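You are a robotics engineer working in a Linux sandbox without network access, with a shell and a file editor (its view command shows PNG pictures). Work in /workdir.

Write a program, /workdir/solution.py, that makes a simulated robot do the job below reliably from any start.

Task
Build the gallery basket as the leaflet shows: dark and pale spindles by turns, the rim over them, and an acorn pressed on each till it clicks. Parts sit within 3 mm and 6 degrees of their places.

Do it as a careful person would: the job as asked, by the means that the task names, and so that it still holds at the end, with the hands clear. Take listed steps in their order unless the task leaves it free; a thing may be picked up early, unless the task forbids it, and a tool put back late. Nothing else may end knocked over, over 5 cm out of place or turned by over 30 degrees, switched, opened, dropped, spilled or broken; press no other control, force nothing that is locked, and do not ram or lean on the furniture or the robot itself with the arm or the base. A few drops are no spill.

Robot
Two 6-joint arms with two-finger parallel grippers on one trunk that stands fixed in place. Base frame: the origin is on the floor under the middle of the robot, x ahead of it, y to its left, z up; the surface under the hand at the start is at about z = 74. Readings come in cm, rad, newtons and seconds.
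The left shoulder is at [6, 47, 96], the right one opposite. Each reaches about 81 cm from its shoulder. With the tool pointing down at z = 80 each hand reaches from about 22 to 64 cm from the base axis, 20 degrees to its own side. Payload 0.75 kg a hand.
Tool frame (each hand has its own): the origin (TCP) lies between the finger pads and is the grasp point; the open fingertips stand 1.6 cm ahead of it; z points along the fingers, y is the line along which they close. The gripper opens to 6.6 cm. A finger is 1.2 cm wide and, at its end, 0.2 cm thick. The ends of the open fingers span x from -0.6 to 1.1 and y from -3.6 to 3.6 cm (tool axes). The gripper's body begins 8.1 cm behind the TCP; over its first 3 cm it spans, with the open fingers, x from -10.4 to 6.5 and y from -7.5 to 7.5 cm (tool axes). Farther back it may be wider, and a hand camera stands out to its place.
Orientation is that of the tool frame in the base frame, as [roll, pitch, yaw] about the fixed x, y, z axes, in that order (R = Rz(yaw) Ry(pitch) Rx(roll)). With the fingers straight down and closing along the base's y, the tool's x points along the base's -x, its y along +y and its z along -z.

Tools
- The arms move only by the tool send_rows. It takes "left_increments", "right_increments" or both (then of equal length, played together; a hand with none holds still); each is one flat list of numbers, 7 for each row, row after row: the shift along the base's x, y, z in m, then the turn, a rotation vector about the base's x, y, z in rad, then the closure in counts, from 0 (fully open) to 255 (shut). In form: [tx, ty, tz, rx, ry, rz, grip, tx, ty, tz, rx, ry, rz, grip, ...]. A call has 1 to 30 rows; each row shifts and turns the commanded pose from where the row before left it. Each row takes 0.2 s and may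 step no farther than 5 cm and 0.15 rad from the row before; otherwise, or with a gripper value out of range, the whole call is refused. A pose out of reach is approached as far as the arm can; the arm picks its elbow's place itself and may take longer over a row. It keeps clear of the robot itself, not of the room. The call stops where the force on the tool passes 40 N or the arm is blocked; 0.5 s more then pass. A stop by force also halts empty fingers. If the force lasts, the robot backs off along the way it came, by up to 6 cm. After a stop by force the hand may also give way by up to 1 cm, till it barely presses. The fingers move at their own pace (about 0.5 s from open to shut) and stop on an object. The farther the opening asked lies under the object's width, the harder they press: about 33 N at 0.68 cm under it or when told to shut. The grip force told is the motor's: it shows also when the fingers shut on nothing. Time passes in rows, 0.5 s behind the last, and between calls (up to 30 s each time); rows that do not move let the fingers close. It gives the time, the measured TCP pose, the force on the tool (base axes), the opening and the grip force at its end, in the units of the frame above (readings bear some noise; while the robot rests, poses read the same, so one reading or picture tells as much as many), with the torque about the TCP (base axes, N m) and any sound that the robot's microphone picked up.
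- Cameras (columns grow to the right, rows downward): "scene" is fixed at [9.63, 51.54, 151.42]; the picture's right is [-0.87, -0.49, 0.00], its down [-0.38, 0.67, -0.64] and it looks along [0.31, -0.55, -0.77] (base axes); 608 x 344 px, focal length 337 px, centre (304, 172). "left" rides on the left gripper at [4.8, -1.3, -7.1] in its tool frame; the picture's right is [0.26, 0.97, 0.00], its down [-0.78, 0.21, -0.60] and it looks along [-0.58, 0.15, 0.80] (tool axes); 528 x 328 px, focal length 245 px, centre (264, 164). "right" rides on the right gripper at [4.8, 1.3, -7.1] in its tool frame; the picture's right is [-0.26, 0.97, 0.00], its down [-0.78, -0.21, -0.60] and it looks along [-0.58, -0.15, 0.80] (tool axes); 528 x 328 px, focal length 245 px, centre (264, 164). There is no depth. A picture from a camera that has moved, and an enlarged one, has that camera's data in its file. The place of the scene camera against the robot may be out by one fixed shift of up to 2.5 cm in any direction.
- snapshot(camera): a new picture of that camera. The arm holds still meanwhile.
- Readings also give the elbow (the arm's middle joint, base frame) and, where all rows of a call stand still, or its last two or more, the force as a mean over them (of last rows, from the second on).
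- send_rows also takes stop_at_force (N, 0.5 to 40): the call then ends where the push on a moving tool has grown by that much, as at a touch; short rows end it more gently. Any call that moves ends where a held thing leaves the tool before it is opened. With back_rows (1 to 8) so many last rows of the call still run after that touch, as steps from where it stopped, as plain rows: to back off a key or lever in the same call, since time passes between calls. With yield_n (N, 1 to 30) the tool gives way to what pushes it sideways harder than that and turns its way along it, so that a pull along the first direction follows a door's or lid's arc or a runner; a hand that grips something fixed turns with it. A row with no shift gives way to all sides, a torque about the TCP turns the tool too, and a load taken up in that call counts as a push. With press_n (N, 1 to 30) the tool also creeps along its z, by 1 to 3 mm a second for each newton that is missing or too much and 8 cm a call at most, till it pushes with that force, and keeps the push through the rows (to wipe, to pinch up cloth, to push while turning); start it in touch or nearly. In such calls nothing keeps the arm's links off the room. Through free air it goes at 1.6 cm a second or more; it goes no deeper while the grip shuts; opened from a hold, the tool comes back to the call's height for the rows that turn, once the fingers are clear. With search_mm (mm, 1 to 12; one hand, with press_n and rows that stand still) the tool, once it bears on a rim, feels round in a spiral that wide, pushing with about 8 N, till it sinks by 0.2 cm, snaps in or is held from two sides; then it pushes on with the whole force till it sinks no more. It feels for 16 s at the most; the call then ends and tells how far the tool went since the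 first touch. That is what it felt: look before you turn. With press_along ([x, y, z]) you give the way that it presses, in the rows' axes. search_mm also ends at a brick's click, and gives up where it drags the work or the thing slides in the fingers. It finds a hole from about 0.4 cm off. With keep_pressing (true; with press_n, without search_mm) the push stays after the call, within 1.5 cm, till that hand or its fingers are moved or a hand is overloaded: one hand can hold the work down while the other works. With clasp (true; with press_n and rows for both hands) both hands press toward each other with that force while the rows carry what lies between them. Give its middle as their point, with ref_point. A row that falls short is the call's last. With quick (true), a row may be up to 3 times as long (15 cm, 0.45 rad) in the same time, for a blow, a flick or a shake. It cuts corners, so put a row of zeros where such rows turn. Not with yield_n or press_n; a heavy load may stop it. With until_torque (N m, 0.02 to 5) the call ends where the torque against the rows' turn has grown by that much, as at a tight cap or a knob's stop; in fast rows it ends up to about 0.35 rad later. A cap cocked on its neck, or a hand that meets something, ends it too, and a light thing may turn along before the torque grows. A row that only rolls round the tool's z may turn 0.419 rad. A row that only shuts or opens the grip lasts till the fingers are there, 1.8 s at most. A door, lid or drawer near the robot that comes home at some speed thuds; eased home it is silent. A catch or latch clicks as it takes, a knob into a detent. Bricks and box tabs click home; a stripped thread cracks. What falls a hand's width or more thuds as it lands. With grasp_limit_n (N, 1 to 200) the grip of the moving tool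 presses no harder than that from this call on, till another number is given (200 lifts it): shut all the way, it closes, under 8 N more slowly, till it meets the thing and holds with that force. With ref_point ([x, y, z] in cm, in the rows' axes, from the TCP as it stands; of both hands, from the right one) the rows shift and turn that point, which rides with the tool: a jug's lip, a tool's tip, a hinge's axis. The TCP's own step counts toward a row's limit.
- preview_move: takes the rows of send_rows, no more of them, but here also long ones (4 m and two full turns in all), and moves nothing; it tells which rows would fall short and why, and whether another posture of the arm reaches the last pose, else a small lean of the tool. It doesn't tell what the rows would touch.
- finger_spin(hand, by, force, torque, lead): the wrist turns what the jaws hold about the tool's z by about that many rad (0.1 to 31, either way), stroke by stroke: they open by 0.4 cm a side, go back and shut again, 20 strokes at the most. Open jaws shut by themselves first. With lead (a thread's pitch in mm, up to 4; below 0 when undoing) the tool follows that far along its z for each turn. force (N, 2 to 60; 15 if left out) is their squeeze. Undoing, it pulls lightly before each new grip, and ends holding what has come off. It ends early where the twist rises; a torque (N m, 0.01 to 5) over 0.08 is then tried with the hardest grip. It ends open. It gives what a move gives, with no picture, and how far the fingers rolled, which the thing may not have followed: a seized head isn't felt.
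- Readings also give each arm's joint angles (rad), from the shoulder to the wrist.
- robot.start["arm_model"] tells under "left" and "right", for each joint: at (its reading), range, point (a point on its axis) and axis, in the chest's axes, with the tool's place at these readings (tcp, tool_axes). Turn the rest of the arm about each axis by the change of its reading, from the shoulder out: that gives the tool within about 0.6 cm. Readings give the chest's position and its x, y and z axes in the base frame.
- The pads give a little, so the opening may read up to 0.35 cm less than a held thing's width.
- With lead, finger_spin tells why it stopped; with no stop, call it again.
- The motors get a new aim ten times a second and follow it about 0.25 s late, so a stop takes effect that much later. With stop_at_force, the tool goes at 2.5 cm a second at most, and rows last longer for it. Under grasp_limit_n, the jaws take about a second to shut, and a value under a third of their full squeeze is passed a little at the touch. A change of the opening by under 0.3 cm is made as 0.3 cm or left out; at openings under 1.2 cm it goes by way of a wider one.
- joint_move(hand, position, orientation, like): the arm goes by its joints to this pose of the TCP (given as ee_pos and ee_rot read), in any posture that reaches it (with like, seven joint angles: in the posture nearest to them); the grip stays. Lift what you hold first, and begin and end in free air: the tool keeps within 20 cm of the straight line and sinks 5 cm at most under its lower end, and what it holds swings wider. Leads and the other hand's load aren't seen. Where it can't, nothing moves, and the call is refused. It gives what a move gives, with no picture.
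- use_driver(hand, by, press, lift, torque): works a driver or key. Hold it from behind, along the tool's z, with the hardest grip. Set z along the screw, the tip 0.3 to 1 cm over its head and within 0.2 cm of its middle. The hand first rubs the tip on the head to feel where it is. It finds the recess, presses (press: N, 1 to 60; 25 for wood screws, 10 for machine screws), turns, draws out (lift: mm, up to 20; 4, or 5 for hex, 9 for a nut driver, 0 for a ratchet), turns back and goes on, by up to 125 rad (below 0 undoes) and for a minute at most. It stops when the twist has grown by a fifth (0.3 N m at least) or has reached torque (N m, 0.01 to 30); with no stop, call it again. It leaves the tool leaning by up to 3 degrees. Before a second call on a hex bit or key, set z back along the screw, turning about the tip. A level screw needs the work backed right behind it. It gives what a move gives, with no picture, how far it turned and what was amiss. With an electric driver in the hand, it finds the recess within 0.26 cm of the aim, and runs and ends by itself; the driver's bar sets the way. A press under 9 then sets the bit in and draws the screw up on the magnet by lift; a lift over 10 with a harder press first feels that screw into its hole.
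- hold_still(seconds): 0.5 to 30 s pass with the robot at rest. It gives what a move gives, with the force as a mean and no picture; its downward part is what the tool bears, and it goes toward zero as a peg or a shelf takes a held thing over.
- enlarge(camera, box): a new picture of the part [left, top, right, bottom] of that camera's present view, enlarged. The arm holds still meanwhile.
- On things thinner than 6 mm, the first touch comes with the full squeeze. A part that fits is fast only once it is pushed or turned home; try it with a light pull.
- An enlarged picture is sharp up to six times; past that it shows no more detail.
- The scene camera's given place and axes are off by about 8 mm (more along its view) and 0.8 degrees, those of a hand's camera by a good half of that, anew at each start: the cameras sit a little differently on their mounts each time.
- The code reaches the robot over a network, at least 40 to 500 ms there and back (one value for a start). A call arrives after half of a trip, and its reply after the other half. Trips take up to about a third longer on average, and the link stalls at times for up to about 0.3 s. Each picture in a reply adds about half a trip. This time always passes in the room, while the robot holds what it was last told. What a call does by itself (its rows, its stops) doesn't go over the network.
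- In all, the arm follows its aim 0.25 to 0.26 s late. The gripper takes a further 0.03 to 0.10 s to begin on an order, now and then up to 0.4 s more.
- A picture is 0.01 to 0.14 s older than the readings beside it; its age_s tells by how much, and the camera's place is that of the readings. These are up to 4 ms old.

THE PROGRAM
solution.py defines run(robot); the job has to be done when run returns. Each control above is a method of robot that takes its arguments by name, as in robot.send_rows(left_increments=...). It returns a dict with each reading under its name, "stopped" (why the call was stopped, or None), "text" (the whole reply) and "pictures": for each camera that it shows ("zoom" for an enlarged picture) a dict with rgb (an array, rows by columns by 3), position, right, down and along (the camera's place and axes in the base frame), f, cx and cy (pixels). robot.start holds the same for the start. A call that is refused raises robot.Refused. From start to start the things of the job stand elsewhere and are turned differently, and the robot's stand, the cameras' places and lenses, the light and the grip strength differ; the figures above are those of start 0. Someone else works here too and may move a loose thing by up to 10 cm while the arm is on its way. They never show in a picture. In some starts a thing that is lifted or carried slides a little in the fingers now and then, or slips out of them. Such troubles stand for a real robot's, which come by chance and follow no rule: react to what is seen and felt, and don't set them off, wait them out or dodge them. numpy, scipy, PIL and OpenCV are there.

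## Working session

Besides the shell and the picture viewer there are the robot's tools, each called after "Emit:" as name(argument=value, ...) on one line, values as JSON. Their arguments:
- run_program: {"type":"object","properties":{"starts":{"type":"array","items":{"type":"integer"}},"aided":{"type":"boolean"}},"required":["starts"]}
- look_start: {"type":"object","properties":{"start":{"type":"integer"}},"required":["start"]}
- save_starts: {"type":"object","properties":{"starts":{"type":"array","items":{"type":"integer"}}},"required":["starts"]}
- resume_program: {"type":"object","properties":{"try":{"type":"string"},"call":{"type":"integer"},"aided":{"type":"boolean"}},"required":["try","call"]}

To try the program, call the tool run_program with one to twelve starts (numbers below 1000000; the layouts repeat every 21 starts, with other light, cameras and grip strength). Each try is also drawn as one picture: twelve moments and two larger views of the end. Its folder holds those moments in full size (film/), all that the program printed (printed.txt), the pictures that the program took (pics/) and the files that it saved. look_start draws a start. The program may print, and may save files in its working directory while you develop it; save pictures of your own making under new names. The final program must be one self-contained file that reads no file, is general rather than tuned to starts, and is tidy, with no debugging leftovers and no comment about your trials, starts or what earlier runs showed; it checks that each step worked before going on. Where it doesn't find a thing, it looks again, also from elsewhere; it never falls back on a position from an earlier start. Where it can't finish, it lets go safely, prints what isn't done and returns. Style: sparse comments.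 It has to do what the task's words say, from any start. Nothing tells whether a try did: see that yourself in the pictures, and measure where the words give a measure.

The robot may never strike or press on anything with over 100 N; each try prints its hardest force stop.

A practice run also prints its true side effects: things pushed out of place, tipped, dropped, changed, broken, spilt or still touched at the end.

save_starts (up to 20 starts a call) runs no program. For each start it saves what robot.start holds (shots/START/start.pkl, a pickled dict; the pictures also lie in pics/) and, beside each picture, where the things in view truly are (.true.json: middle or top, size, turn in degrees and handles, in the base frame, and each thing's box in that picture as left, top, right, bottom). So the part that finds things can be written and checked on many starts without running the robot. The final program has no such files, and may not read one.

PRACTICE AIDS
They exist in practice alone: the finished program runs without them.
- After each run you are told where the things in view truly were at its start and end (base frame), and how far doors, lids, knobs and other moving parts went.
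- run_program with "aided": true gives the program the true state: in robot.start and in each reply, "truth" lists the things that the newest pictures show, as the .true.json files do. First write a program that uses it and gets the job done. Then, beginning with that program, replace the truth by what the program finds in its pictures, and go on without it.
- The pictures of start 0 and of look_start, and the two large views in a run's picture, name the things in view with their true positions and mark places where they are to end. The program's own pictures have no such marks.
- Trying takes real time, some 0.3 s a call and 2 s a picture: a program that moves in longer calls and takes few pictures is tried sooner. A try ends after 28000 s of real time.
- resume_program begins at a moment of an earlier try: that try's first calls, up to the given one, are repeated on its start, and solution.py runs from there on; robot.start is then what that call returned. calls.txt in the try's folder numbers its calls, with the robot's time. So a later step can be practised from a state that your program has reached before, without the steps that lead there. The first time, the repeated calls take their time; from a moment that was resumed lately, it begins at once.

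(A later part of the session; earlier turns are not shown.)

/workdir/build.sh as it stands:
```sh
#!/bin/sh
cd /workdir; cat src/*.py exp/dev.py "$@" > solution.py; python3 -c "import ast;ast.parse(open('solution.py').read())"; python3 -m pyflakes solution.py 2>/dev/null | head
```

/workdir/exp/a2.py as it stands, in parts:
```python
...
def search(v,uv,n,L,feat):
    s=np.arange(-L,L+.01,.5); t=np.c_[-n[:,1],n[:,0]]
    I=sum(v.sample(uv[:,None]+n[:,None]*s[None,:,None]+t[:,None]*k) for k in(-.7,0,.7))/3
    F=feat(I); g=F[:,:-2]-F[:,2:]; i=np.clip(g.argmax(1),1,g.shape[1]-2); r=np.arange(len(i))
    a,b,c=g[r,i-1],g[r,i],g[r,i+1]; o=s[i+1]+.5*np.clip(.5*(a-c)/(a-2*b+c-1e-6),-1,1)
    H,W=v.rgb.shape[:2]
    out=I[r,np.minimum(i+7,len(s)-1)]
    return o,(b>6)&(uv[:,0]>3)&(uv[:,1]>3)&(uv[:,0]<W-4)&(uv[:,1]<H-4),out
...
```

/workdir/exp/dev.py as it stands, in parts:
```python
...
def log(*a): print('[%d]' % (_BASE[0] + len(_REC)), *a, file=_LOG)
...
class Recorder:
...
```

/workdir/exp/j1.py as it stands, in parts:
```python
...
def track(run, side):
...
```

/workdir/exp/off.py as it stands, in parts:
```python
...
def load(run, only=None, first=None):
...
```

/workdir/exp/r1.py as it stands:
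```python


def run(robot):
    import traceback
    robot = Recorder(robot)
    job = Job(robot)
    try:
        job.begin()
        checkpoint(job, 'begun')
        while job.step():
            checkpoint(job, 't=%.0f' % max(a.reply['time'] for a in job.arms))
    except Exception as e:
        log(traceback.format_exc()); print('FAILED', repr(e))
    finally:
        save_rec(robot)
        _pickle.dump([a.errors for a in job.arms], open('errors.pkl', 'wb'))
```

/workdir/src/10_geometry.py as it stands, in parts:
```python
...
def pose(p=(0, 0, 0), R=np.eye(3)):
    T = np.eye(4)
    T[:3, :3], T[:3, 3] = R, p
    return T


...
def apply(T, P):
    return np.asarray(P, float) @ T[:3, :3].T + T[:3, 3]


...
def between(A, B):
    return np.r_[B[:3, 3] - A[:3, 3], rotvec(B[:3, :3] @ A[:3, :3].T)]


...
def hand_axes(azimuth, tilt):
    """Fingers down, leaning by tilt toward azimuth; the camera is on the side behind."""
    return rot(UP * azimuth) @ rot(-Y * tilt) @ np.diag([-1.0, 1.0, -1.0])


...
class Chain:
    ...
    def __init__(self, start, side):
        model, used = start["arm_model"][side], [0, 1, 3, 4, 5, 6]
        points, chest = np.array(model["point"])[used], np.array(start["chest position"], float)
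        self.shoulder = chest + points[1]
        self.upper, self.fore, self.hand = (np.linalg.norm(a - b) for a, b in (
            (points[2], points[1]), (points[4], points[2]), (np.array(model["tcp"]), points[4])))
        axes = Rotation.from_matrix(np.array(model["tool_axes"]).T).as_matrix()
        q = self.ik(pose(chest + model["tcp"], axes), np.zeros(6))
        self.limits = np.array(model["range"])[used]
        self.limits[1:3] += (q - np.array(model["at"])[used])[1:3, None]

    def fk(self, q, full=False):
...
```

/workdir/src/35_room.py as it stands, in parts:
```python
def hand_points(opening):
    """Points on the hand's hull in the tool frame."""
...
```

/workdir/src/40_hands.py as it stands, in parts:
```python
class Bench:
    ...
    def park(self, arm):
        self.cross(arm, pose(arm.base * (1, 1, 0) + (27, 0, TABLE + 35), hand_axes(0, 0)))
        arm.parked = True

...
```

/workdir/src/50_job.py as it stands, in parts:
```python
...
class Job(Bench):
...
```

View /workdir/tmp/a.png

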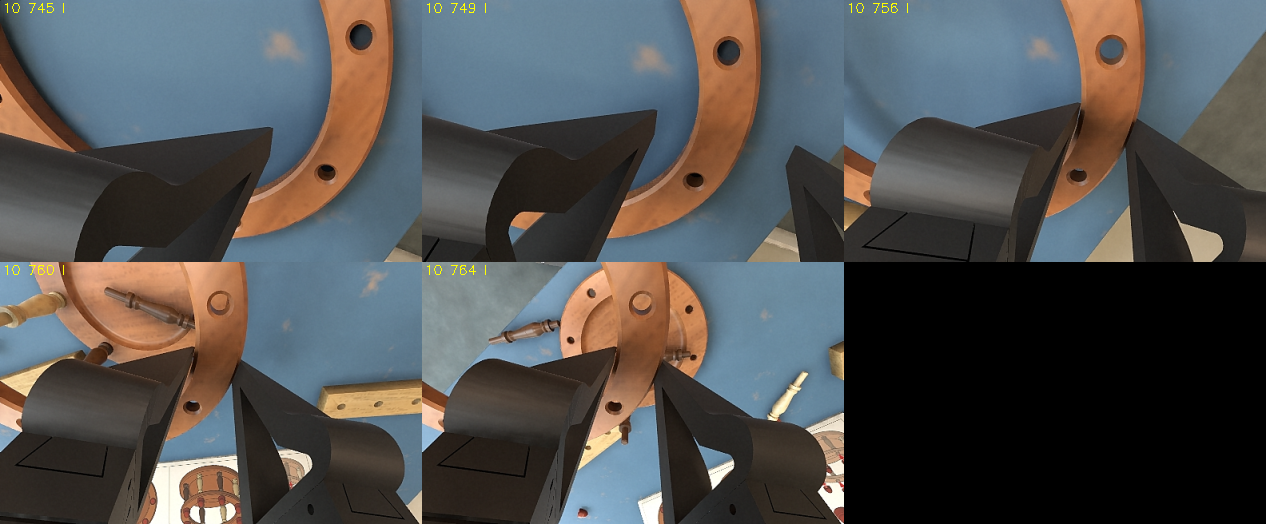

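View /workdir/runs/022_start10/film.png

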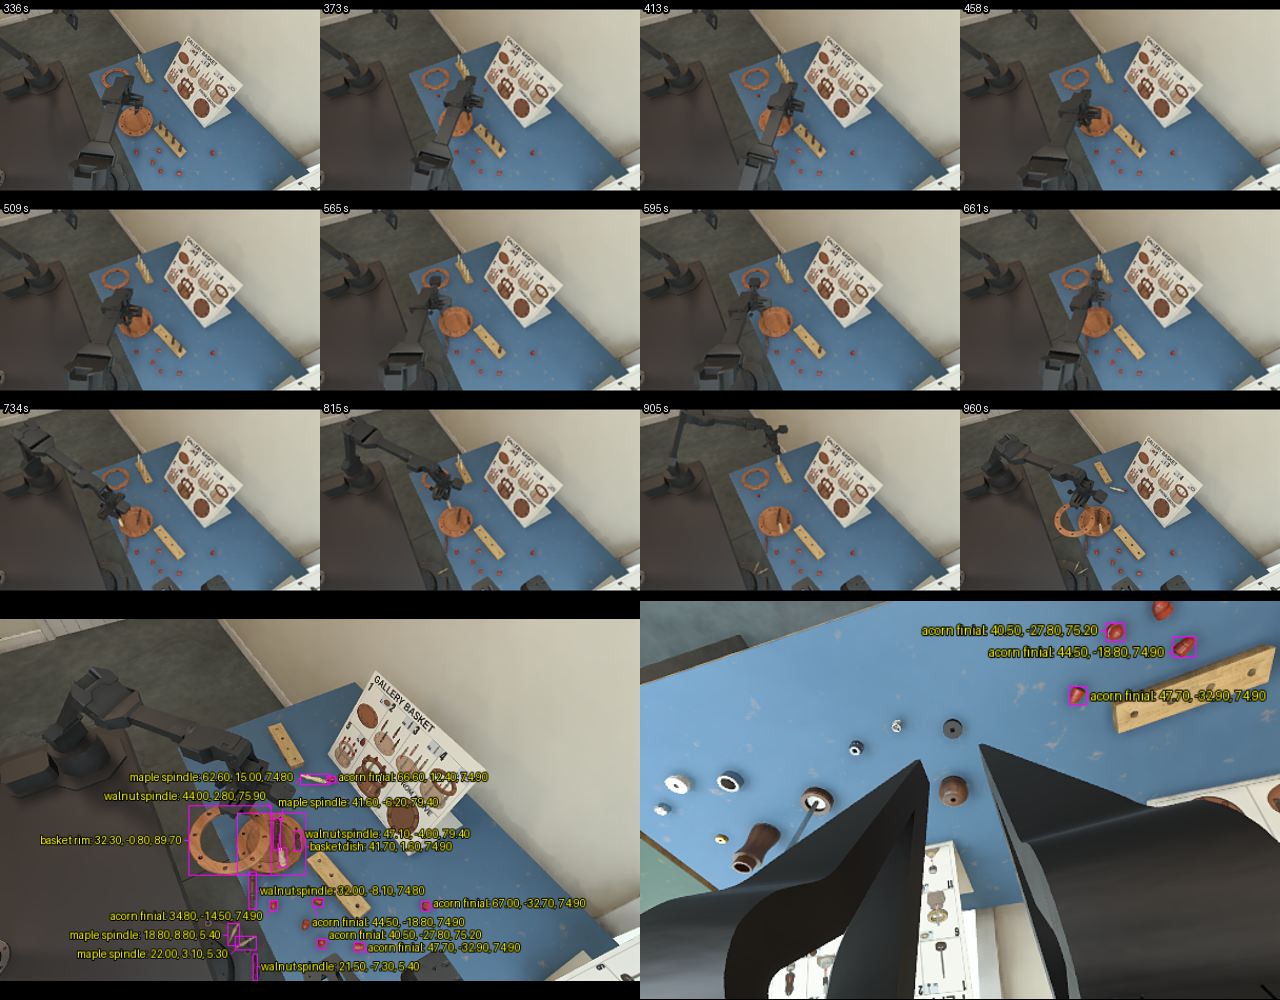

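```bash
cd /workdir && ./build.sh exp/r1.py
```

```text
(no output)
```

Emit:
run_program(starts=[4,7,10,2])

```text
start 4: the program ran to its end; ended at 914 s after 644 calls; force stops 0; side effects: none; picture: runs/023_start4/film.png
truly, at the start (base frame, cm): basket dish middle [49.0, 6.5, 74.9], turned -90.0 degrees; walnut spindle middle [60.7, -7.1, 79.6], turned 87.0 degrees; maple spindle middle [57.1, 35.9, 79.6], turned 114.0 degrees; walnut spindle middle [60.4, -12.1, 79.6], turned 87.0 degrees; maple spindle middle [59.1, 31.3, 79.6], turned 114.0 degrees; walnut spindle middle [60.2, -17.1, 79.6], turned 87.0 degrees; maple spindle middle [61.1, 26.7, 79.6], turned 114.0 degrees; walnut spindle middle [59.9, -22.1, 79.6], turned 87.0 degrees; maple spindle middle [63.1, 22.1, 79.6], turned 114.0 degrees; basket rim middle [41.3, 33.4, 74.6], turned 106.0 degrees; acorn finial middle [73.0, -24.0, 74.9], turned -78.0 degrees; acorn finial middle [64.2, 8.9, 74.9], turned 175.0 degrees; acorn finial middle [32.1, 14.6, 74.9], turned -136.0 degrees; acorn finial middle [45.2, 18.8, 74.9], turned 145.0 degrees; acorn finial middle [27.2, 14.6, 74.9], turned -171.0 degrees; acorn finial middle [35.5, -1.7, 74.9], turned -21.0 degrees
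truly, at the end (base frame, cm): basket dish middle [37.4, -1.0, 74.9], turned -92.0 degrees; walnut spindle middle [31.8, -6.3, 79.4], turned 84.0 degrees; maple spindle middle [45.2, -1.2, 79.4], turned 76.0 degrees; walnut spindle middle [42.8, -6.6, 79.4], turned 97.0 degrees; maple spindle middle [37.6, 6.8, 79.4], turned 75.0 degrees; walnut spindle middle [43.1, 4.4, 79.4], turned 115.0 degrees; maple spindle middle [29.6, -0.7, 79.4], turned 73.0 degrees; maple spindle middle [37.2, -8.8, 79.4], turned 72.0 degrees; basket rim middle [37.4, -1.0, 82.6], turned 88.0 degrees; acorn finial middle [73.0, -24.0, 74.9], turned -78.0 degrees; acorn finial middle [64.2, 8.9, 74.9], turned 175.0 degrees; acorn finial middle [35.1, 22.7, 74.9], turned 140.0 degrees; acorn finial middle [45.2, 18.8, 74.9], turned 145.0 degrees; acorn finial middle [27.2, 14.6, 74.9], turned -171.0 degrees; acorn finial middle [35.7, -20.0, 75.2], turned 100.0 degrees; acorn finial middle [45.7, -37.4, 74.9], turned 101.0 degrees
FAILED Trouble('the left hand did not get to its place')

start 7: the program ran to its end; ended at 267 s after 146 calls; force stops 0; side effects: none; picture: runs/023_start7/film.png
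truly, at the start (base frame, cm): basket dish middle [41.8, 7.4, 74.9], turned -96.0 degrees; walnut spindle middle [56.8, -1.1, 79.6], turned 90.0 degrees; maple spindle middle [55.0, 37.7, 79.6], turned 87.0 degrees; walnut spindle middle [56.7, -6.1, 79.6], turned 90.0 degrees; maple spindle middle [54.8, 32.7, 79.6], turned 87.0 degrees; walnut spindle middle [56.7, -11.1, 79.6], turned 90.0 degrees; maple spindle middle [54.5, 27.7, 79.6], turned 87.0 degrees; walnut spindle middle [56.6, -16.1, 79.6], turned 90.0 degrees; maple spindle middle [54.2, 22.7, 79.6], turned 87.0 degrees; basket rim middle [30.0, 34.8, 74.6], turned 58.0 degrees; acorn finial middle [41.4, -29.2, 74.9], turned -58.0 degrees; acorn finial middle [46.9, -13.6, 74.9], turned -163.0 degrees; acorn finial middle [49.9, -23.0, 74.9], turned 37.0 degrees; acorn finial middle [34.6, -7.2, 74.9], turned 82.0 degrees; acorn finial middle [26.9, -12.8, 74.9], turned -172.0 degrees; acorn finial middle [29.1, -5.9, 74.9], turned 37.0 degrees
truly, at the end (base frame, cm): basket dish middle [41.8, 7.4, 74.9], turned -96.0 degrees; walnut spindle middle [56.8, -1.1, 79.6], turned 90.0 degrees; maple spindle middle [55.0, 37.7, 79.6], turned 87.0 degrees; walnut spindle middle [56.7, -6.1, 79.6], turned 90.0 degrees; maple spindle middle [54.8, 32.7, 79.6], turned 87.0 degrees; walnut spindle middle [56.7, -11.1, 79.6], turned 90.0 degrees; maple spindle middle [54.5, 27.7, 79.6], turned 87.0 degrees; walnut spindle middle [56.6, -16.1, 79.6], turned 90.0 degrees; maple spindle middle [54.2, 22.7, 79.6], turned 87.0 degrees; basket rim middle [30.0, 34.8, 74.6], turned 58.0 degrees; acorn finial middle [41.4, -29.2, 74.9], turned -58.0 degrees; acorn finial middle [46.9, -13.6, 74.9], turned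 -163.0 degrees; acorn finial middle [49.9, -23.0, 74.9], turned 37.0 degrees; acorn finial middle [44.9, 33.6, 75.2], turned 88.0 degrees; acorn finial middle [26.9, -12.8, 74.9], turned -172.0 degrees; acorn finial middle [40.5, 26.1, 75.2], turned -142.0 degrees
FAILED Trouble('a part is not where it was')

start 10: the program ran to its end; ended at 751 s after 538 calls; force stops 0; side effects: basket rim is still touched; basket rim does not stay where it was left; picture: runs/023_start10/film.png
truly, at the start (base frame, cm): basket dish middle [53.6, 6.0, 74.9], turned -90.0 degrees; walnut spindle middle [50.8, -9.5, 79.6], turned 99.0 degrees; maple spindle middle [62.6, 39.2, 79.6], turned 85.0 degrees; walnut spindle middle [51.6, -14.5, 79.6], turned 99.0 degrees; maple spindle middle [62.2, 34.2, 79.6], turned 85.0 degrees; walnut spindle middle [52.4, -19.4, 79.6], turned 99.0 degrees; maple spindle middle [61.8, 29.3, 79.6], turned 85.0 degrees; walnut spindle middle [53.2, -24.3, 79.6], turned 99.0 degrees; maple spindle middle [61.4, 24.3, 79.6], turned 85.0 degrees; basket rim middle [43.9, 36.3, 74.6], turned 168.0 degrees; acorn finial middle [66.6, 12.4, 74.9], turned 158.0 degrees; acorn finial middle [47.7, -32.9, 74.9], turned -33.0 degrees; acorn finial middle [67.0, -32.7, 74.9], turned 32.0 degrees; acorn finial middle [38.5, 10.4, 74.9], turned 156.0 degrees; acorn finial middle [40.6, -11.6, 74.9], turned 145.0 degrees; acorn finial middle [44.5, -18.8, 74.9], turned 133.0 degrees
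truly, at the end (base frame, cm): basket dish middle [41.5, 1.5, 74.9], turned -92.0 degrees; walnut spindle middle [36.2, 7.2, 79.4], turned 116.0 degrees; maple spindle middle [49.3, 1.2, 79.4], turned 49.0 degrees; walnut spindle middle [46.8, -4.3, 79.4], turned 107.0 degrees; maple spindle middle [41.2, -6.3, 79.4], turned 43.0 degrees; walnut spindle middle [35.8, -3.8, 79.4], turned 129.0 degrees; maple spindle middle [41.8, 9.3, 79.4], turned 53.0 degrees; walnut spindle middle [47.2, 6.8, 79.4], turned 122.0 degrees; maple spindle middle [33.7, 1.8, 79.4], turned 44.0 degrees; basket rim middle [41.7, 1.3, 87.5], turned 87.0 degrees; acorn finial middle [66.6, 12.4, 74.9], turned 158.0 degrees; acorn finial middle [47.7, -32.9, 74.9], turned -33.0 degrees; acorn finial middle [67.0, -32.7, 74.9], turned 32.0 degrees; acorn finial middle [40.3, -25.9, 75.2], turned 81.0 degrees; acorn finial middle [44.5, -18.8, 74.9], turned 133.0 degrees; acorn finial middle [34.8, -14.5, 74.9], turned -113.0 degrees
FAILED Trouble('the part in the fingers is not to be seen')

start 2: the program ran to its end; ended at 147 s after 69 calls; force stops 0; side effects: none; picture: runs/023_start2/film.png
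truly, at the start (base frame, cm): basket dish middle [49.6, -3.7, 74.9], turned -91.0 degrees; walnut spindle middle [56.1, -19.0, 79.6], turned 94.0 degrees; maple spindle middle [60.6, 29.7, 79.6], turned 71.0 degrees; walnut spindle middle [56.5, -24.0, 79.6], turned 94.0 degrees; maple spindle middle [59.0, 25.0, 79.6], turned 71.0 degrees; walnut spindle middle [56.9, -28.9, 79.6], turned 94.0 degrees; maple spindle middle [57.3, 20.3, 79.6], turned 71.0 degrees; walnut spindle middle [57.3, -33.9, 79.6], turned 94.0 degrees; maple spindle middle [55.7, 15.6, 79.6], turned 71.0 degrees; basket rim middle [36.8, 20.2, 74.6], turned -178.0 degrees; acorn finial middle [62.6, -3.3, 74.9], turned -76.0 degrees; acorn finial middle [29.6, -13.3, 74.9], turned 46.0 degrees; acorn finial middle [48.5, -29.8, 74.9], turned -84.0 degrees; acorn finial middle [31.4, -2.0, 74.9], turned -139.0 degrees; acorn finial middle [62.9, -8.2, 74.9], turned 124.0 degrees; acorn finial middle [42.4, -16.1, 74.9], turned 51.0 degrees
truly, at the end (base frame, cm): basket dish middle [49.6, -3.7, 74.9], turned -91.0 degrees; walnut spindle middle [56.1, -19.0, 79.6], turned 94.0 degrees; maple spindle middle [60.6, 29.7, 79.6], turned 71.0 degrees; walnut spindle middle [56.5, -24.0, 79.6], turned 94.0 degrees; maple spindle middle [59.0, 25.0, 79.6], turned 71.0 degrees; walnut spindle middle [56.9, -28.9, 79.6], turned 94.0 degrees; maple spindle middle [57.3, 20.3, 79.6], turned 71.0 degrees; walnut spindle middle [57.3, -33.9, 79.6], turned 94.0 degrees; maple spindle middle [55.7, 15.6, 79.6], turned 71.0 degrees; basket rim middle [36.8, 20.2, 74.6], turned -178.0 degrees; acorn finial middle [62.6, -3.3, 74.9], turned -76.0 degrees; acorn finial middle [29.6, -13.3, 74.9],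 turned 46.0 degrees; acorn finial middle [48.5, -29.8, 74.9], turned -84.0 degrees; acorn finial middle [31.4, -2.0, 74.9], turned -139.0 degrees; acorn finial middle [62.9, -8.2, 74.9], turned 124.0 degrees; acorn finial middle [42.4, -16.1, 74.9], turned 51.0 degrees
FAILED Trouble('the right hand did not get to its place')
```

```bash
cd /workdir; for s in 4 10; do echo == $s; grep -E "entered|seated|hover|missed|gripped" runs/023_start$s/log.txt | cut -c1-60 | tr '\n' ' ' | sed 's/  */ /g' | fold -w 220; echo; done; echo; sed -n '/plan rim/,$p' runs/023_start4/log.txt | grep -v "^ " | cut -c1-150 | head -90
```

```text
== 4
[76] gripped 1.66 [-0.02 0.07 -0. -0. -0. -0. ] [99] gripped 1.66 [ 0.02 0.1 0.02 0. -0. 0. ] [172] gripped 0.67 [ 0.03 -0.07 0.12 -0. 0. -0. ] [183] hover [0.06 0.02 0.42] [187] missed [192] hover [0.04 0. 0.44] [196] m
issed [204] hover [ 0.05 -0.03 0.43] [207] missed [210] hover [-0.01 -0.05 0.53] [214] missed [227] hover [0.02 0.02 0.22] [230] missed [234] hover [-0.01 0.08 0.43] [237] missed [254] hover [ 0.06 -0.06 0.54] [258] miss
ed [262] hover [ 0. -0.01 0.4 ] [265] missed [280] hover [ 0.06 -0. 0.39] [283] missed [291] hover [-0.08 0.03 0.3 ] [294] entered 9 [298] seated 0.08549162095769702 [313] gripped 0.67 [ 0.06 -0.05 -0.01 -0. -0. -0. ] [3
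27] hover [-0.06 -0.06 0.45] [330] entered 0 [331] seated 0.049063117977269144 [344] gripped 0.67 [ 0.07 0.05 0.08 0. -0.01 -0. ] [355] hover [0.02 0.01 0.51] [358] missed [362] hover [0.09 0. 0.42] [365] entered 1 [369]
 seated 0.15453564653296326 [385] gripped 0.67 [-0. 0.07 0.02 0. 0. -0. ] [396] hover [-0.01 0. 0.34] [399] missed [403] hover [-0.04 -0.08 0.55] [407] missed [417] hover [-0.04 -0. 0.43] [420] entered 2 [421] seated 0.0
713930474333182 [435] gripped 0.67 [-0.15 -0. -0.14 0. -0. 0. ] [455] hover [-0.02 0.05 0.5 ] [459] missed [467] hover [-0.07 0.13 0.21] [470] missed [485] hover [0.01 0.08 0.33] [487] entered 2 [488] seated 0.0337955791
8721332 [504] gripped 0.67 [ 0.04 -0.03 0.02 -0. -0. -0. ] [515] hover [ 0.04 -0.03 0.54] [517] entered 0 [518] seated -0.05729468101922919 [535] gripped 0.67 [0.06 0.03 0.08 0. 0.01 0. ] [543] hover [-0.01 0.08 0.26] [5
45] entered 0 [546] seated -0.021169214628471877 [562] gripped 0.67 [ 0.07 -0.04 0.05 -0. 0.01 0. ] [573] hover [-0.06 0.06 0.23] [575] entered 0 [576] seated -0.048987885631788686 [589] gripped 2.37 [-0.06 0.08 0.01 0. 
-0. 0. ] [605] hover [0.06 0. 0.46] [607] entered 0 [609] seated -0.12340553959191425 [629] gripped 1.66 [-0.03 -0.05 -0.12 -0. -0. 0. ] 
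== 10
[80] gripped 1.66 [ 0.1 -0.04 0.12 -0.02 -0. -0.01] [108] gripped 1.66 [ 0.07 0.02 0.13 -0. -0. 0. ] [135] gripped 1.67 [-0.02 0.11 0.15 -0. 0.01 0.01] [209] gripped 0.65 [ 0.04 0.01 0.13 -0. 0. 0. ] [224] hover [-0.02 0
.01 0.39] [227] missed [234] hover [-0.02 -0.01 0.41] [237] missed [247] hover [-0.06 -0. 0.38] [250] missed [253] hover [ 0.02 -0.01 0.44] [256] entered 3 [257] seated 0.03501266924050128 [273] gripped 0.65 [ 0.02 0. 0.
08 0. -0. -0. ] [281] hover [-0.06 -0.02 0.36] [283] entered 0 [284] seated 0.0034909527449400457 [297] gripped 0.65 [-0.01 -0.11 -0.08 -0. 0. -0. ] [310] hover [ 0.08 -0.03 0.22] [313] missed [316] hover [0.02 0.03 0.51
] [321] entered 1 [322] seated 0.006978604624819695 [339] gripped 0.65 [-0.05 -0.03 -0.06 0.01 -0. 0.01] [358] hover [0. 0.03 0.41] [362] missed [365] hover [-0.03 0.07 0.48] [368] entered 1 [369] seated -0.1458339832311
566 [383] gripped 0.67 [ 0.07 -0.05 -0.02 -0. 0.01 0. ] [396] hover [ 0.04 -0.07 0.41] [399] entered 0 [400] seated -0.018523897035549908 [416] gripped 0.67 [-0.01 0.09 0.01 0.01 0.01 0. ] [427] hover [ 0.01 -0. 0.38] [4
30] entered 0 [431] seated 0.013322760196146533 [448] gripped 0.65 [-0.01 0.03 -0.06 -0. 0.01 -0. ] [465] hover [-0.03 -0.02 0.22] [468] entered 0 [468] seated -0.017803022709330207 [486] gripped 0.65 [ 0. 0.08 0.01 -0. 
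0. -0. ] [495] hover [ 0.01 -0.03 0.45] [499] missed [502] hover [-0.08 -0.02 0.42] [506] missed [512] hover [0.01 0.03 0.31] [514] entered 2 [515] seated -0.024900665011131196 [531] gripped 2.36 [-0.14 0.07 -0.05 0. 0. 
-0.01] 

[578] plan rim [41.42 33.57 74.  ] [0. 0. 1.] cost 0.02 ('left', array([ 0.,  0., -1.]), array([37.69, -0.83, 82.16]))
[583]   refit rim [-0.04  0.08 -0.01 -0.    0.   -0.  ] share 0.98 n 315
[584]     settle [0.09 0.02 0.34] [ 0.  0. -0.]
[585]   refit rim [ 0.   -0.    0.01 -0.   -0.    0.  ] share 0.97 n 324
[587]     settle [0.   0.05 0.26] [-0. -0. -0.]
[587]     settle [0.   0.05 0.73] [-0. -0. -0.]
[588]     settle [-0.04  0.05  0.08] [-0. -0. -0.]
[588]   at grip [-0.04  0.04  0.11  0.    0.    0.  ]
[589]   gripped 2.37 [-0.06  0.08  0.01  0.   -0.    0.  ]
[591]   in hand [ 0.09  0.04  0.01  0.01 -0.01  0.01] shares [0.9] 146
[595]   basket [-0.02  0.02  0.05  0.   -0.   -0.01] share 0.34 n 61 doubt 0.052
[599]   basket [-0.   -0.01  0.04 -0.   -0.   -0.  ] share 0.60 n 163 doubt 0.023
[603]   in hand [ 0.01 -0.   -0.01  0.    0.    0.  ] shares [0.69 0.69 0.68 0.68 0.68 0.68 0.62 0.26 0.35] 110
[604]     settle [-0.03  0.08  0.43] [ 0. -0. -0.]
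[605]     settle [0.06 0.   0.06] [ 0. -0. -0.]
[605]   hover [0.06 0.   0.46]
[606]    lower [0.02 0.06 0.62] lag 0.00 F [ 1.4 -2.   1.6]
[607]    lower [-0.06  0.13 -0.17] lag 0.00 F [ 1.1 -2.5  3.2]
[607]   entered 0
[608]    lower [-0.1   0.2   0.51] lag 0.00 F [ 2.3 -2.4  3.3]
[609]    lower [-0.17  0.3  -0.12] lag 0.00 F [-2.8  3.3  4. ]
[609]   seated -0.12340553959191425
[611] checkpoint 611 t=865
[616]   examine [0.19 0.22 0.26 0.29 0.26 0.38 0.37 0.99 0.99 0.99 0.99 0.4  0.41]
[616]   refit acorn [ 0.   -0.   -0.02 -0.    0.   -0.  ] share 0.99 n 124
[616] plan acorn [33.14 15.59 74.97] [-0.72 -0.69  0.01] cost inf None
[616] plan acorn [33.14 15.59 74.97] [-0.72 -0.69  0.01] cost 0.16 ('left', array([-0.19, -0.18, -0.97]), array([36.  , 22.  , 74.94]))
[619]   refit acorn [ 0.04  0.02 -0.07  0.01 -0.01  0.01] share 0.99 n 126
[620]     settle [0.03 0.17 0.43] [ 0.  0. -0.]
[621]     settle [-0.15  0.3  -0.13] [-0.   -0.01 -0.  ]
[622]     settle [-0.13  0.31 -0.22] [-0.01 -0.01 -0.  ]
[623]     settle [ 0.02 -0.   -0.24] [-0. -0. -0.]
[624]   refit acorn [-0.02  0.03 -0.05  0.   -0.   -0.  ] share 0.99 n 128
[626]     settle [ 0.22 -0.02  0.31] [ 0. -0.  0.]
[627]     settle [-0.03 -0.17  0.1 ] [ 0. -0.  0.]
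[627]     settle [ 0.01 -0.13  0.57] [ 0. -0.  0.]
[628]     settle [-0.06 -0.06 -0.06] [ 0. -0. -0.]
[628]   at grip [-0.06 -0.05 -0.03 -0.    0.    0.  ]
[629]   gripped 1.66 [-0.03 -0.05 -0.12 -0.   -0.    0.  ]
[632]   in hand [-0.09  0.    0.06  0.01 -0.   -0.01] shares [0.86] 72
[633]     settle [0.19 0.07 0.27] [ 0.01  0.   -0.  ]
[634]     settle [0.22 0.06 0.01] [ 0.01  0.01 -0.01]
[635]    lower [ 0.18  0.08 -0.11] lag 0.00 F [-4.8  4.7  3.8]
[637] checkpoint 637 t=903
[640]   examine [0.37 0.3  0.23 0.28 0.38 0.37 0.89 0.89 0.89 0.06 0.33 0.36 0.27]
[640]   refit acorn [ 0.   -0.   -0.03 -0.    0.   -0.  ] share 0.89 n 117
[640] plan acorn [28.5  14.84 74.96] [-0.99 -0.15  0.01] cost 0.82 ('left', array([ 0.77,  0.12, -0.63]), array([42., 30., 74.]))
[643]   refit acorn [-0.16  0.07 -0.06 -0.    0.    0.01] share 0.98 n 50
[644]     settle [0.73 2.01 3.85] [-0.38 -0.26  0.07]
[644] Traceback (most recent call last):
<run_path>.Trouble: the left hand did not get to its place
```

```bash
cd /workdir && for s in 10 7 2; do echo == $s; grep -v "^ " runs/023_start$s/log.txt | tail -9 | cut -c1-170; done; python3 exp/show.py 3 0.8 023s10:all:530:540 023s7:all:138:146 023s2:all:63:70 023s4:all:525:570
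```

```text
== 10
[530]     settle [-0.12  0.06 -0.03] [-0. -0. -0.]
[530]   at grip [-0.11  0.05  0.    0.    0.    0.  ]
[531]   gripped 2.36 [-0.14  0.07 -0.05  0.    0.   -0.01]
[533]   in hand [ 0.16 -0.05 -0.01  0.    0.   -0.01] shares [0.89] 229
[537]   basket [-0.11  0.09 -0.05 -0.   -0.    0.01] share 0.63 n 232 doubt 0.030
[538]   in hand [ 0.01 -0.    0.01  0.    0.   -0.  ] shares [0.36 0.36 0.34 0.34 0.33 0.32 0.09 0.04 0.05] 93
[538] Traceback (most recent call last):
<run_path>.Trouble: the part in the fingers is not to be seen

== 7
[138]    lower [-0.13  0.22 -0.11] lag 0.00 F [-1.9  2.   4.7]
[140] checkpoint 140 t=252
[143]   examine [0.34 0.26 0.26 0.25 0.3  0.18 0.23 0.94 0.92 0.18 0.38 0.38 0.23]
[143]   refit acorn [ 0.    0.   -0.03 -0.    0.01 -0.  ] share 0.94 n 125
[143] plan acorn [ 27.88 -12.45  74.94] [-0.99 -0.16  0.01] cost 0.85 ('right', array([ 0.7 ,  0.11, -0.71]), array([ 32., -24.,  74.]))
[146]   refit acorn [0. 0. 0. 0. 0. 0.] share 0.00 n 0
[146] Traceback (most recent call last):
<run_path>.Trouble: a part is not where it was

== 2
[61] checkpoint 61 begun
[64]   examine [0.33 0.26 0.27 0.23 0.31 0.38 0.39 0.99 0.99 0.99 0.49 0.35 0.33]
[64]   refit acorn [ 0.    0.   -0.02 -0.    0.    0.  ] share 0.99 n 130
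[64] plan acorn [32.24 -0.97 74.97] [-0.75 -0.67  0.01] cost 1.39 ('right', array([ 0.56,  0.33, -0.76]), array([ 38., -30.,  74.]))
[68]   refit acorn [-0.06 -0.06 -0.06  0.   -0.    0.  ] share 0.99 n 122
[69]     settle [2.91 0.43 4.3 ] [-0.1  -0.01  0.28]
[69] Traceback (most recent call last):
<run_path>.Trouble: the right hand did not get to its place
```

View /workdir/tmp/a.png

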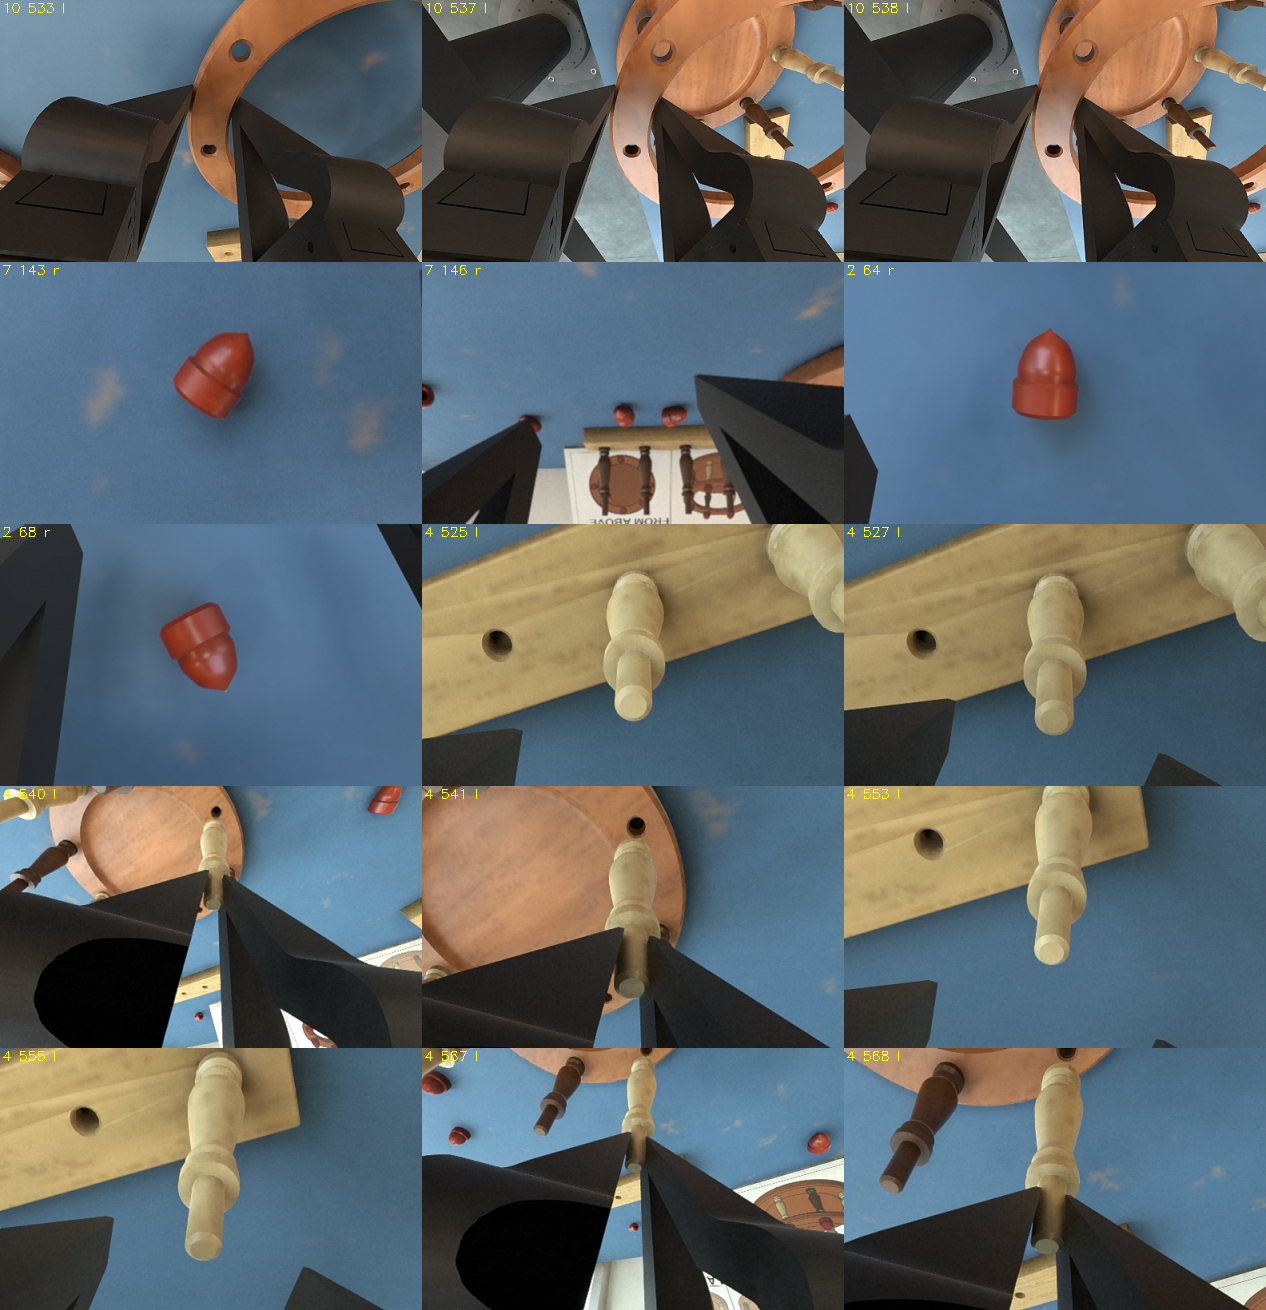

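```bash
cd /workdir && python3 - <<'EOF'
exec(open('/workdir/exp/j1.py').read().split("if __name__")[0])
for run, side, lo, hi in (('023_start2', 'right', 62, 69), ('023_start7', 'right', 141, 146), ('023_start4', 'left', 638, 644)):
    A, out = track('runs/' + run, side)
    start, rec, base = pickle.load(open('runs/' + run + '/rec.pkl', 'rb'))
    print(run, A.chain.limits.T)
    for o in out:
        if lo <= o['call'] <= hi:
            print(o['call'], o['n'], 'aim', o['a'], 'q', o['q'], 'ja', o['ja'], 'F', o['F'], rec[o['call'] - 1][2]['text'].split('\n')[-1][:200] if 'chest axes' not in rec[o['call'] - 1][2]['text'].split('\n')[-1] else '')
EOF
```

```text
023_start2 [[-3.05 -1.62 -0.16 -3.05 -1.83 -3.05]
 [ 3.05  1.42  2.91  3.05  2.2   3.05]]
63 21 aim [ 1.1   1.2   0.47 -0.04  1.81  0.03] q [ 1.09  1.18  0.49 -0.03  1.8   0.02] ja [ 1.09  0.99  0.    0.68 -0.03  1.8   0.02] F [ -8.3 -17.5  -1.2] 
65 1 aim [ 1.1   1.2   0.47 -0.04  1.81  0.03] q [ 1.09  1.18  0.49 -0.03  1.8   0.02] ja [ 1.09  0.99  0.    0.68 -0.03  1.8   0.02] F [-1.6 -5.7  1.8] 
66 30 aim [ 1.27  0.73  1.69 -1.39  0.5  -1.48] q [ 1.24  0.78  1.57 -1.2   0.62 -1.45] ja [ 1.24  0.58  0.    1.76 -1.21  0.62 -1.45] F [10.4 12.5 -2.6] 
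67 2 aim [ 1.27  0.73  1.7  -1.4   0.49 -1.49] q [ 1.24  0.78  1.57 -1.21  0.62 -1.45] ja [ 1.24  0.58  0.    1.77 -1.21  0.62 -1.45] F [11.4 12.2 -4.9] 
69 5 aim [ 1.29  0.79  1.82 -1.68  0.33 -1.44] q [ 1.24  0.78  1.57 -1.2   0.62 -1.46] ja [ 1.24  0.58  0.    1.77 -1.21  0.62 -1.45] F [11.6 11.2 -4.5] 
023_start7 [[-3.05 -1.62 -0.16 -3.05 -1.83 -3.05]
 [ 3.05  1.42  2.91  3.05  2.2   3.05]]
142 16 aim [1.03 0.71 1.38 0.   1.37 0.06] q [1.02 0.68 1.4  0.02 1.38 0.05] ja [1.02 0.48 0.   1.59 0.02 1.38 0.05] F [-3.9 -8.   1.2] 
144 1 aim [1.03 0.71 1.38 0.   1.37 0.06] q [1.02 0.68 1.4  0.02 1.38 0.05] ja [1.02 0.49 0.   1.59 0.02 1.38 0.05] F [-2.3 -5.3  1.7] 
145 21 aim [ 1.42  0.62  2.   -1.36  0.77  2.48] q [ 1.36  0.61  1.93 -1.19  0.86  2.14] ja [ 1.36  0.42  0.    2.12 -1.19  0.86  2.13] F [6.4 3.8 4.2] 
023_start4 [[-3.05 -1.62 -0.16 -3.05 -1.83 -3.05]
 [ 3.05  1.42  2.91  3.05  2.2   3.05]]
638 1 aim [-0.67  0.74  1.5  -0.05  1.12  0.05] q [-0.67  0.75  1.53 -0.06  1.11  0.06] ja [ 0.67  0.56  0.    1.72  0.06  1.11 -0.06] F [ 3.8 -4.  -3.5] 
639 6 aim [-1.01  0.63  1.41 -0.02  1.37 -0.02] q [-1.    0.65  1.42 -0.03  1.36 -0.01] ja [1.   0.45 0.   1.62 0.03 1.36 0.01] F [ 1.  -1.1 -5.4] 
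641 1 aim [-1.01  0.63  1.41 -0.02  1.37 -0.02] q [-1.    0.65  1.42 -0.03  1.36 -0.01] ja [1.   0.45 0.   1.62 0.03 1.36 0.01] F [ 1.7 -1.2 -4.7] 
642 21 aim [-1.47  0.74  1.88  1.14  1.02 -2.51] q [-1.34  0.7   1.75  0.8   1.13 -1.77] ja [ 1.34  0.5   0.    1.94 -0.8   1.13  1.77] F [ 1.4 -1.2  3.1] 
644 5 aim [-1.58  0.83  2.    1.49  0.88 -3.29] q [-1.34  0.7   1.75  0.8   1.13 -1.77] ja [ 1.34  0.5   0.    1.95 -0.8   1.13  1.77] F [ 0.2 -1.   3.3] 
```

```bash
cd /workdir && python3 - <<'EOF'
exec(open('/workdir/exp/j1.py').read().split("if __name__")[0])
for run, side, calls in (('023_start2', 'right', (67, 69)), ('023_start7', 'right', (145,)), ('023_start4', 'left', (642, 644))):
    A, out = track('runs/' + run, side)
    start, rec, base = pickle.load(open('runs/' + run + '/rec.pkl', 'rb'))
    for o in out:
        if o['call'] in calls:
            T, axes, pts = A.chain.fk(o['q'], True)
            H = apply(T, hand_points(3.0))
            print(run, o['call'], 'tcp', T[:3, 3], 'z', T[:3, 2], 'x', T[:3, 0], 'wrist', pts[3], 'min x point', H[H[:, 0].argmin()], 'low', H[H[:, 2].argmin()])
            print('   aim tcp', A.chain.fk(o['a'])[:3, 3], A.chain.fk(o['a'], True)[2][3])
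            print(rec[o['call'] - 1][2]['text'][-330:].replace('\n', ' | '))
print([k for k in start['arm_model']], start['arm_model']['left'].keys())
EOF
```

```text
023_start2 67 tcp [33.06 -1.82 82.3 ] z [ 0.66  0.23 -0.72] x [0.61 0.4  0.68] wrist [19.97 -6.46 96.65] min x point [15.62 -6.15 95.61] low [33.12  0.03 80.73]
   aim tcp [29.57 -1.66 81.79] [17.74 -8.86 96.18]
bow: [13.0, -26.7, 117.69] | right hand out of reach, approached as far as the arm can: row 1 (row 1: the arm would meet the robot's body; short by 0.4 cm and 0.035 rad) | right joints allow a turn about the tool's z of: [0.0, -1.571] | chest position: [0.01, -0.0, 95.99] | chest axes: [[1.0, 0.0, 0.0], [0.0, 1.0, 0.0], [0.0, 0.0, 1.0]]
023_start2 69 tcp [33.05 -1.85 82.31] z [ 0.65  0.23 -0.72] x [0.61 0.4  0.68] wrist [19.99 -6.47 96.69] min x point [15.63 -6.16 95.66] low [33.11 -0.01 80.73]
   aim tcp [25.47 -3.78 75.68] [ 16.38 -11.67  91.62]
ow: [13.0, -26.69, 117.79] | right hand out of reach, approached as far as the arm can: row 1 (row 1: the arm would meet the robot's body; short by 2.9 cm and 0.087 rad) | right joints allow a turn about the tool's z of: [0.0, -1.571] | chest position: [0.01, -0.0, 95.99] | chest axes: [[1.0, 0.0, 0.0], [0.0, 1.0, 0.0], [0.0, 0.0, 1.0]]
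023_start7 145 tcp [ 27.64 -13.61  82.23] z [ 0.71 -0.02 -0.7 ] x [-0.69 -0.17 -0.7 ] wrist [ 13.37 -13.27  96.2 ] min x point [  9.16 -13.89  94.81] low [ 28.01 -12.    80.28]
   aim tcp [ 24.84 -12.19  80.76] [ 10.78 -14.7   94.72]
: [9.8, -29.79, 121.0] | right hand out of reach, approached as far as the arm can: row 18 (row 18: the arm would meet the robot's body; short by 1.0 cm and 0.07 rad) | right joints allow a turn about the tool's z of: [0.698, -0.524] | chest position: [-0.02, -0.01, 96.0] | chest axes: [[1.0, 0.0, 0.0], [0.0, 1.0, 0.0], [0.0, 0.0, 1.0]]
023_start4 642 tcp [26.69 16.28 81.81] z [ 0.58  0.35 -0.73] x [-0.81  0.2  -0.55] wrist [15.03  9.2  96.41] min x point [10.61  9.27 95.67] low [27.03 15.37 79.45]
   aim tcp [24.74 13.93 80.04] [ 9.46 11.48 92.68]
que: [0.0, 0.0, 0.0] | right_grip_width: 1.96 | right_grasp_force: 0.1 | right_joint angles: [-0.016, -0.309, 0.0, 1.754, 0.052, 1.667, -0.037] | right_elbow: [2.48, -46.91, 126.4] | left joints allow a turn about the tool's z of: [0.349, 0.0] | chest position: [0.0, 0.0, 96.0] | chest axes: [[1.0, 0.0, 0.0], [0.0, 1.0, 0.0], [0.0, 0.0, 1.0]]
023_start4 644 tcp [26.67 16.3  81.78] z [ 0.58  0.35 -0.73] x [-0.81  0.2  -0.55] wrist [15.    9.23 96.38] min x point [10.58  9.31 95.64] low [27.01 15.39 79.42]
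   aim tcp [21.12 12.59 75.49] [ 5.74 15.37 87.94]
e: [0.0, -0.03, 0.0] | right_grip_width: 1.96 | right_grasp_force: 0.0 | right_joint angles: [-0.016, -0.309, 0.0, 1.754, 0.052, 1.667, -0.037] | right_elbow: [2.48, -46.91, 126.4] | left joints allow a turn about the tool's z of: [0.349, 0.0] | chest position: [0.0, 0.0, 96.0] | chest axes: [[1.0, 0.0, 0.0], [0.0, 1.0, 0.0], [0.0, 0.0, 1.0]]
['left', 'right'] dict_keys(['at', 'range', 'point', 'axis', 'slides', 'tcp', 'tool_axes'])
```

View /workdir/runs/023_start4/film.png

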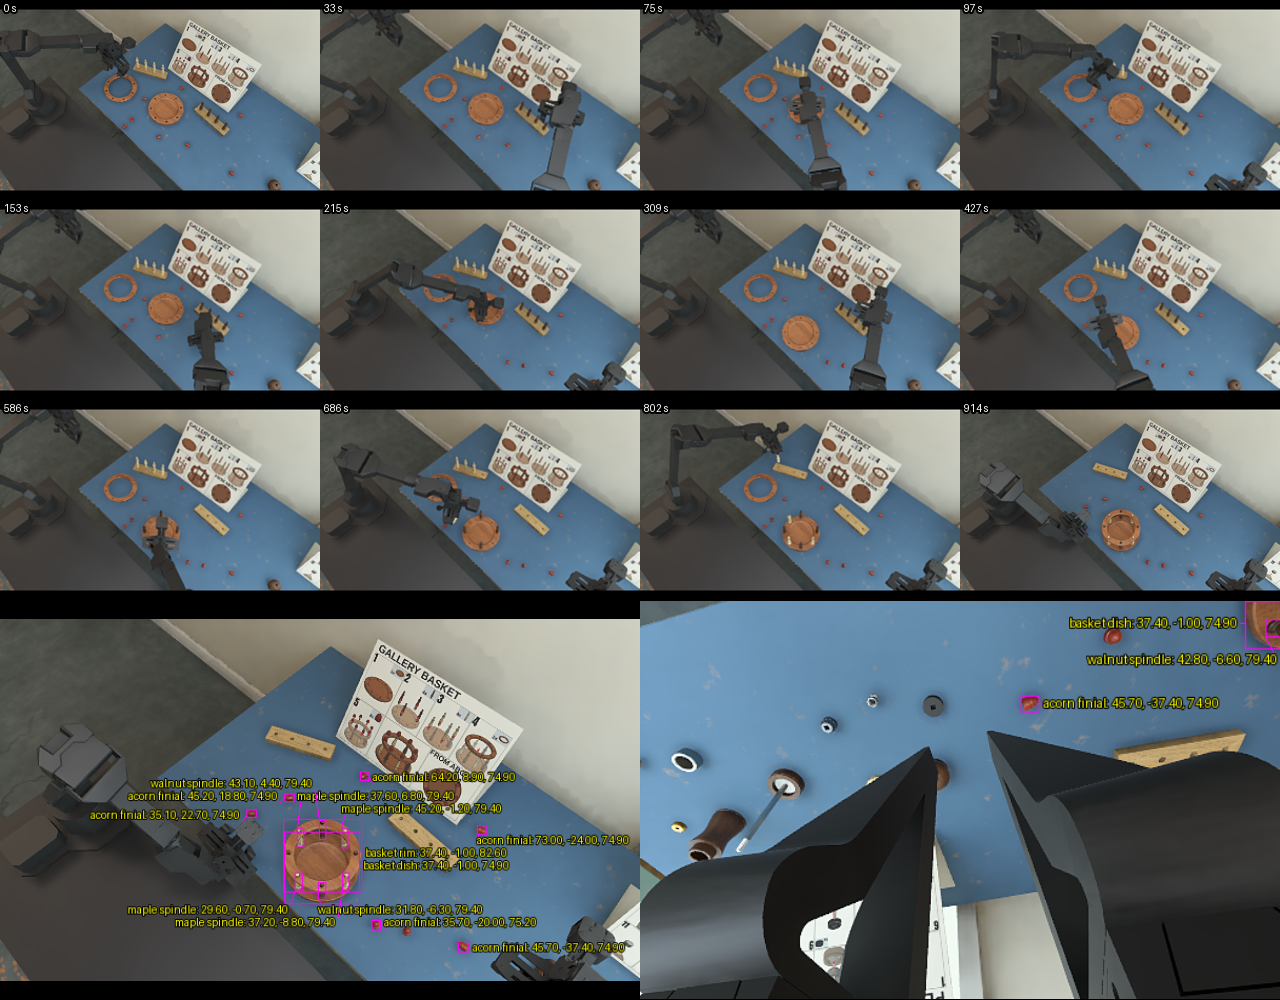

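```bash
cd /workdir && cat > exp/n2.py <<'EOF'


def run(robot):
    import re
    robot = Recorder(robot)
    job = Job(robot)
    arm = job.right
    job.park(job.left); job.park(arm)
    first = True
    def probe(w0, dw, R):
        nonlocal first
        here = arm.chain.fk(arm.aim)
        T0 = pose(np.array(w0, float) + arm.chain.hand * R[:, 2], R)
        d = between(here, T0)
        rows = [[*(d[:3] / 100), *d[3:], 0]] + [[*(np.array(dw) / 100), 0, 0, 0, 0]] * 28
        try: r = robot.preview_move(right_increments=[float(v) for row in rows for v in row])
        except robot.Refused as e: log('refused', e); return
        if first: log(r['text'], list(r)); first = False
        m = re.search(r'row (\d+): ([^;)]*)', r['text'])
        if m:
            k = int(m.group(1)) - 1; w = np.array(w0) + k * np.array(dw)
            log('wrist', w, 'z', R[:, 2], 'x', R[:, 0], 'row', k, m.group(2))
        else: log('free', w0, dw, r['text'][:100])
    for az, tilt in ((0.8, 0.0), (0.3, 0.8), (0.3 + np.pi, -0.8), (1.2, 0.8)):
        R = hand_axes(az, tilt)
        for y in (-8, -20):
            for z in (88, 92, 95, 97):
                probe((36, y, z), (-1, 0, 0), R)
            probe((10, y, 108), (0, 0, -0.7), R)
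EOF
./build.sh exp/n2.py
```

```text
(no output)
```

Emit:
run_program(starts=[4])

```text
start 4: the program ran to its end; ended at 15 s after 42 calls; force stops 0; side effects: none; picture: runs/024_start4/film.png
truly, at the start (base frame, cm): basket dish middle [49.0, 6.5, 74.9], turned -90.0 degrees; walnut spindle middle [60.7, -7.1, 79.6], turned 87.0 degrees; maple spindle middle [57.1, 35.9, 79.6], turned 114.0 degrees; walnut spindle middle [60.4, -12.1, 79.6], turned 87.0 degrees; maple spindle middle [59.1, 31.3, 79.6], turned 114.0 degrees; walnut spindle middle [60.2, -17.1, 79.6], turned 87.0 degrees; maple spindle middle [61.1, 26.7, 79.6], turned 114.0 degrees; walnut spindle middle [59.9, -22.1, 79.6], turned 87.0 degrees; maple spindle middle [63.1, 22.1, 79.6], turned 114.0 degrees; basket rim middle [41.3, 33.4, 74.6], turned 106.0 degrees; acorn finial middle [73.0, -24.0, 74.9], turned -78.0 degrees; acorn finial middle [64.2, 8.9, 74.9], turned 175.0 degrees; acorn finial middle [32.1, 14.6, 74.9], turned -136.0 degrees; acorn finial middle [45.2, 18.8, 74.9], turned 145.0 degrees; acorn finial middle [27.2, 14.6, 74.9], turned -171.0 degrees; acorn finial middle [35.5, -1.7, 74.9], turned -21.0 degrees
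truly, at the end (base frame, cm): basket dish middle [49.0, 6.5, 74.9], turned -90.0 degrees; walnut spindle middle [60.7, -7.1, 79.6], turned 87.0 degrees; maple spindle middle [57.1, 35.9, 79.6], turned 114.0 degrees; walnut spindle middle [60.4, -12.1, 79.6], turned 87.0 degrees; maple spindle middle [59.1, 31.3, 79.6], turned 114.0 degrees; walnut spindle middle [60.2, -17.1, 79.6], turned 87.0 degrees; maple spindle middle [61.1, 26.7, 79.6], turned 114.0 degrees; walnut spindle middle [59.9, -22.1, 79.6], turned 87.0 degrees; maple spindle middle [63.1, 22.1, 79.6], turned 114.0 degrees; basket rim middle [41.3, 33.4, 74.6], turned 106.0 degrees; acorn finial middle [73.0, -24.0, 74.9], turned -78.0 degrees; acorn finial middle [64.2, 8.9, 74.9], turned 175.0 degrees; acorn finial middle [32.1, 14.6, 74.9], turned -136.0 degrees; acorn finial middle [45.2, 18.8, 74.9], turned 145.0 degrees; acorn finial middle [27.2, 14.6, 74.9], turned -171.0 degrees; acorn finial middle [35.5, -1.7, 74.9], turned -21.0 degrees
```

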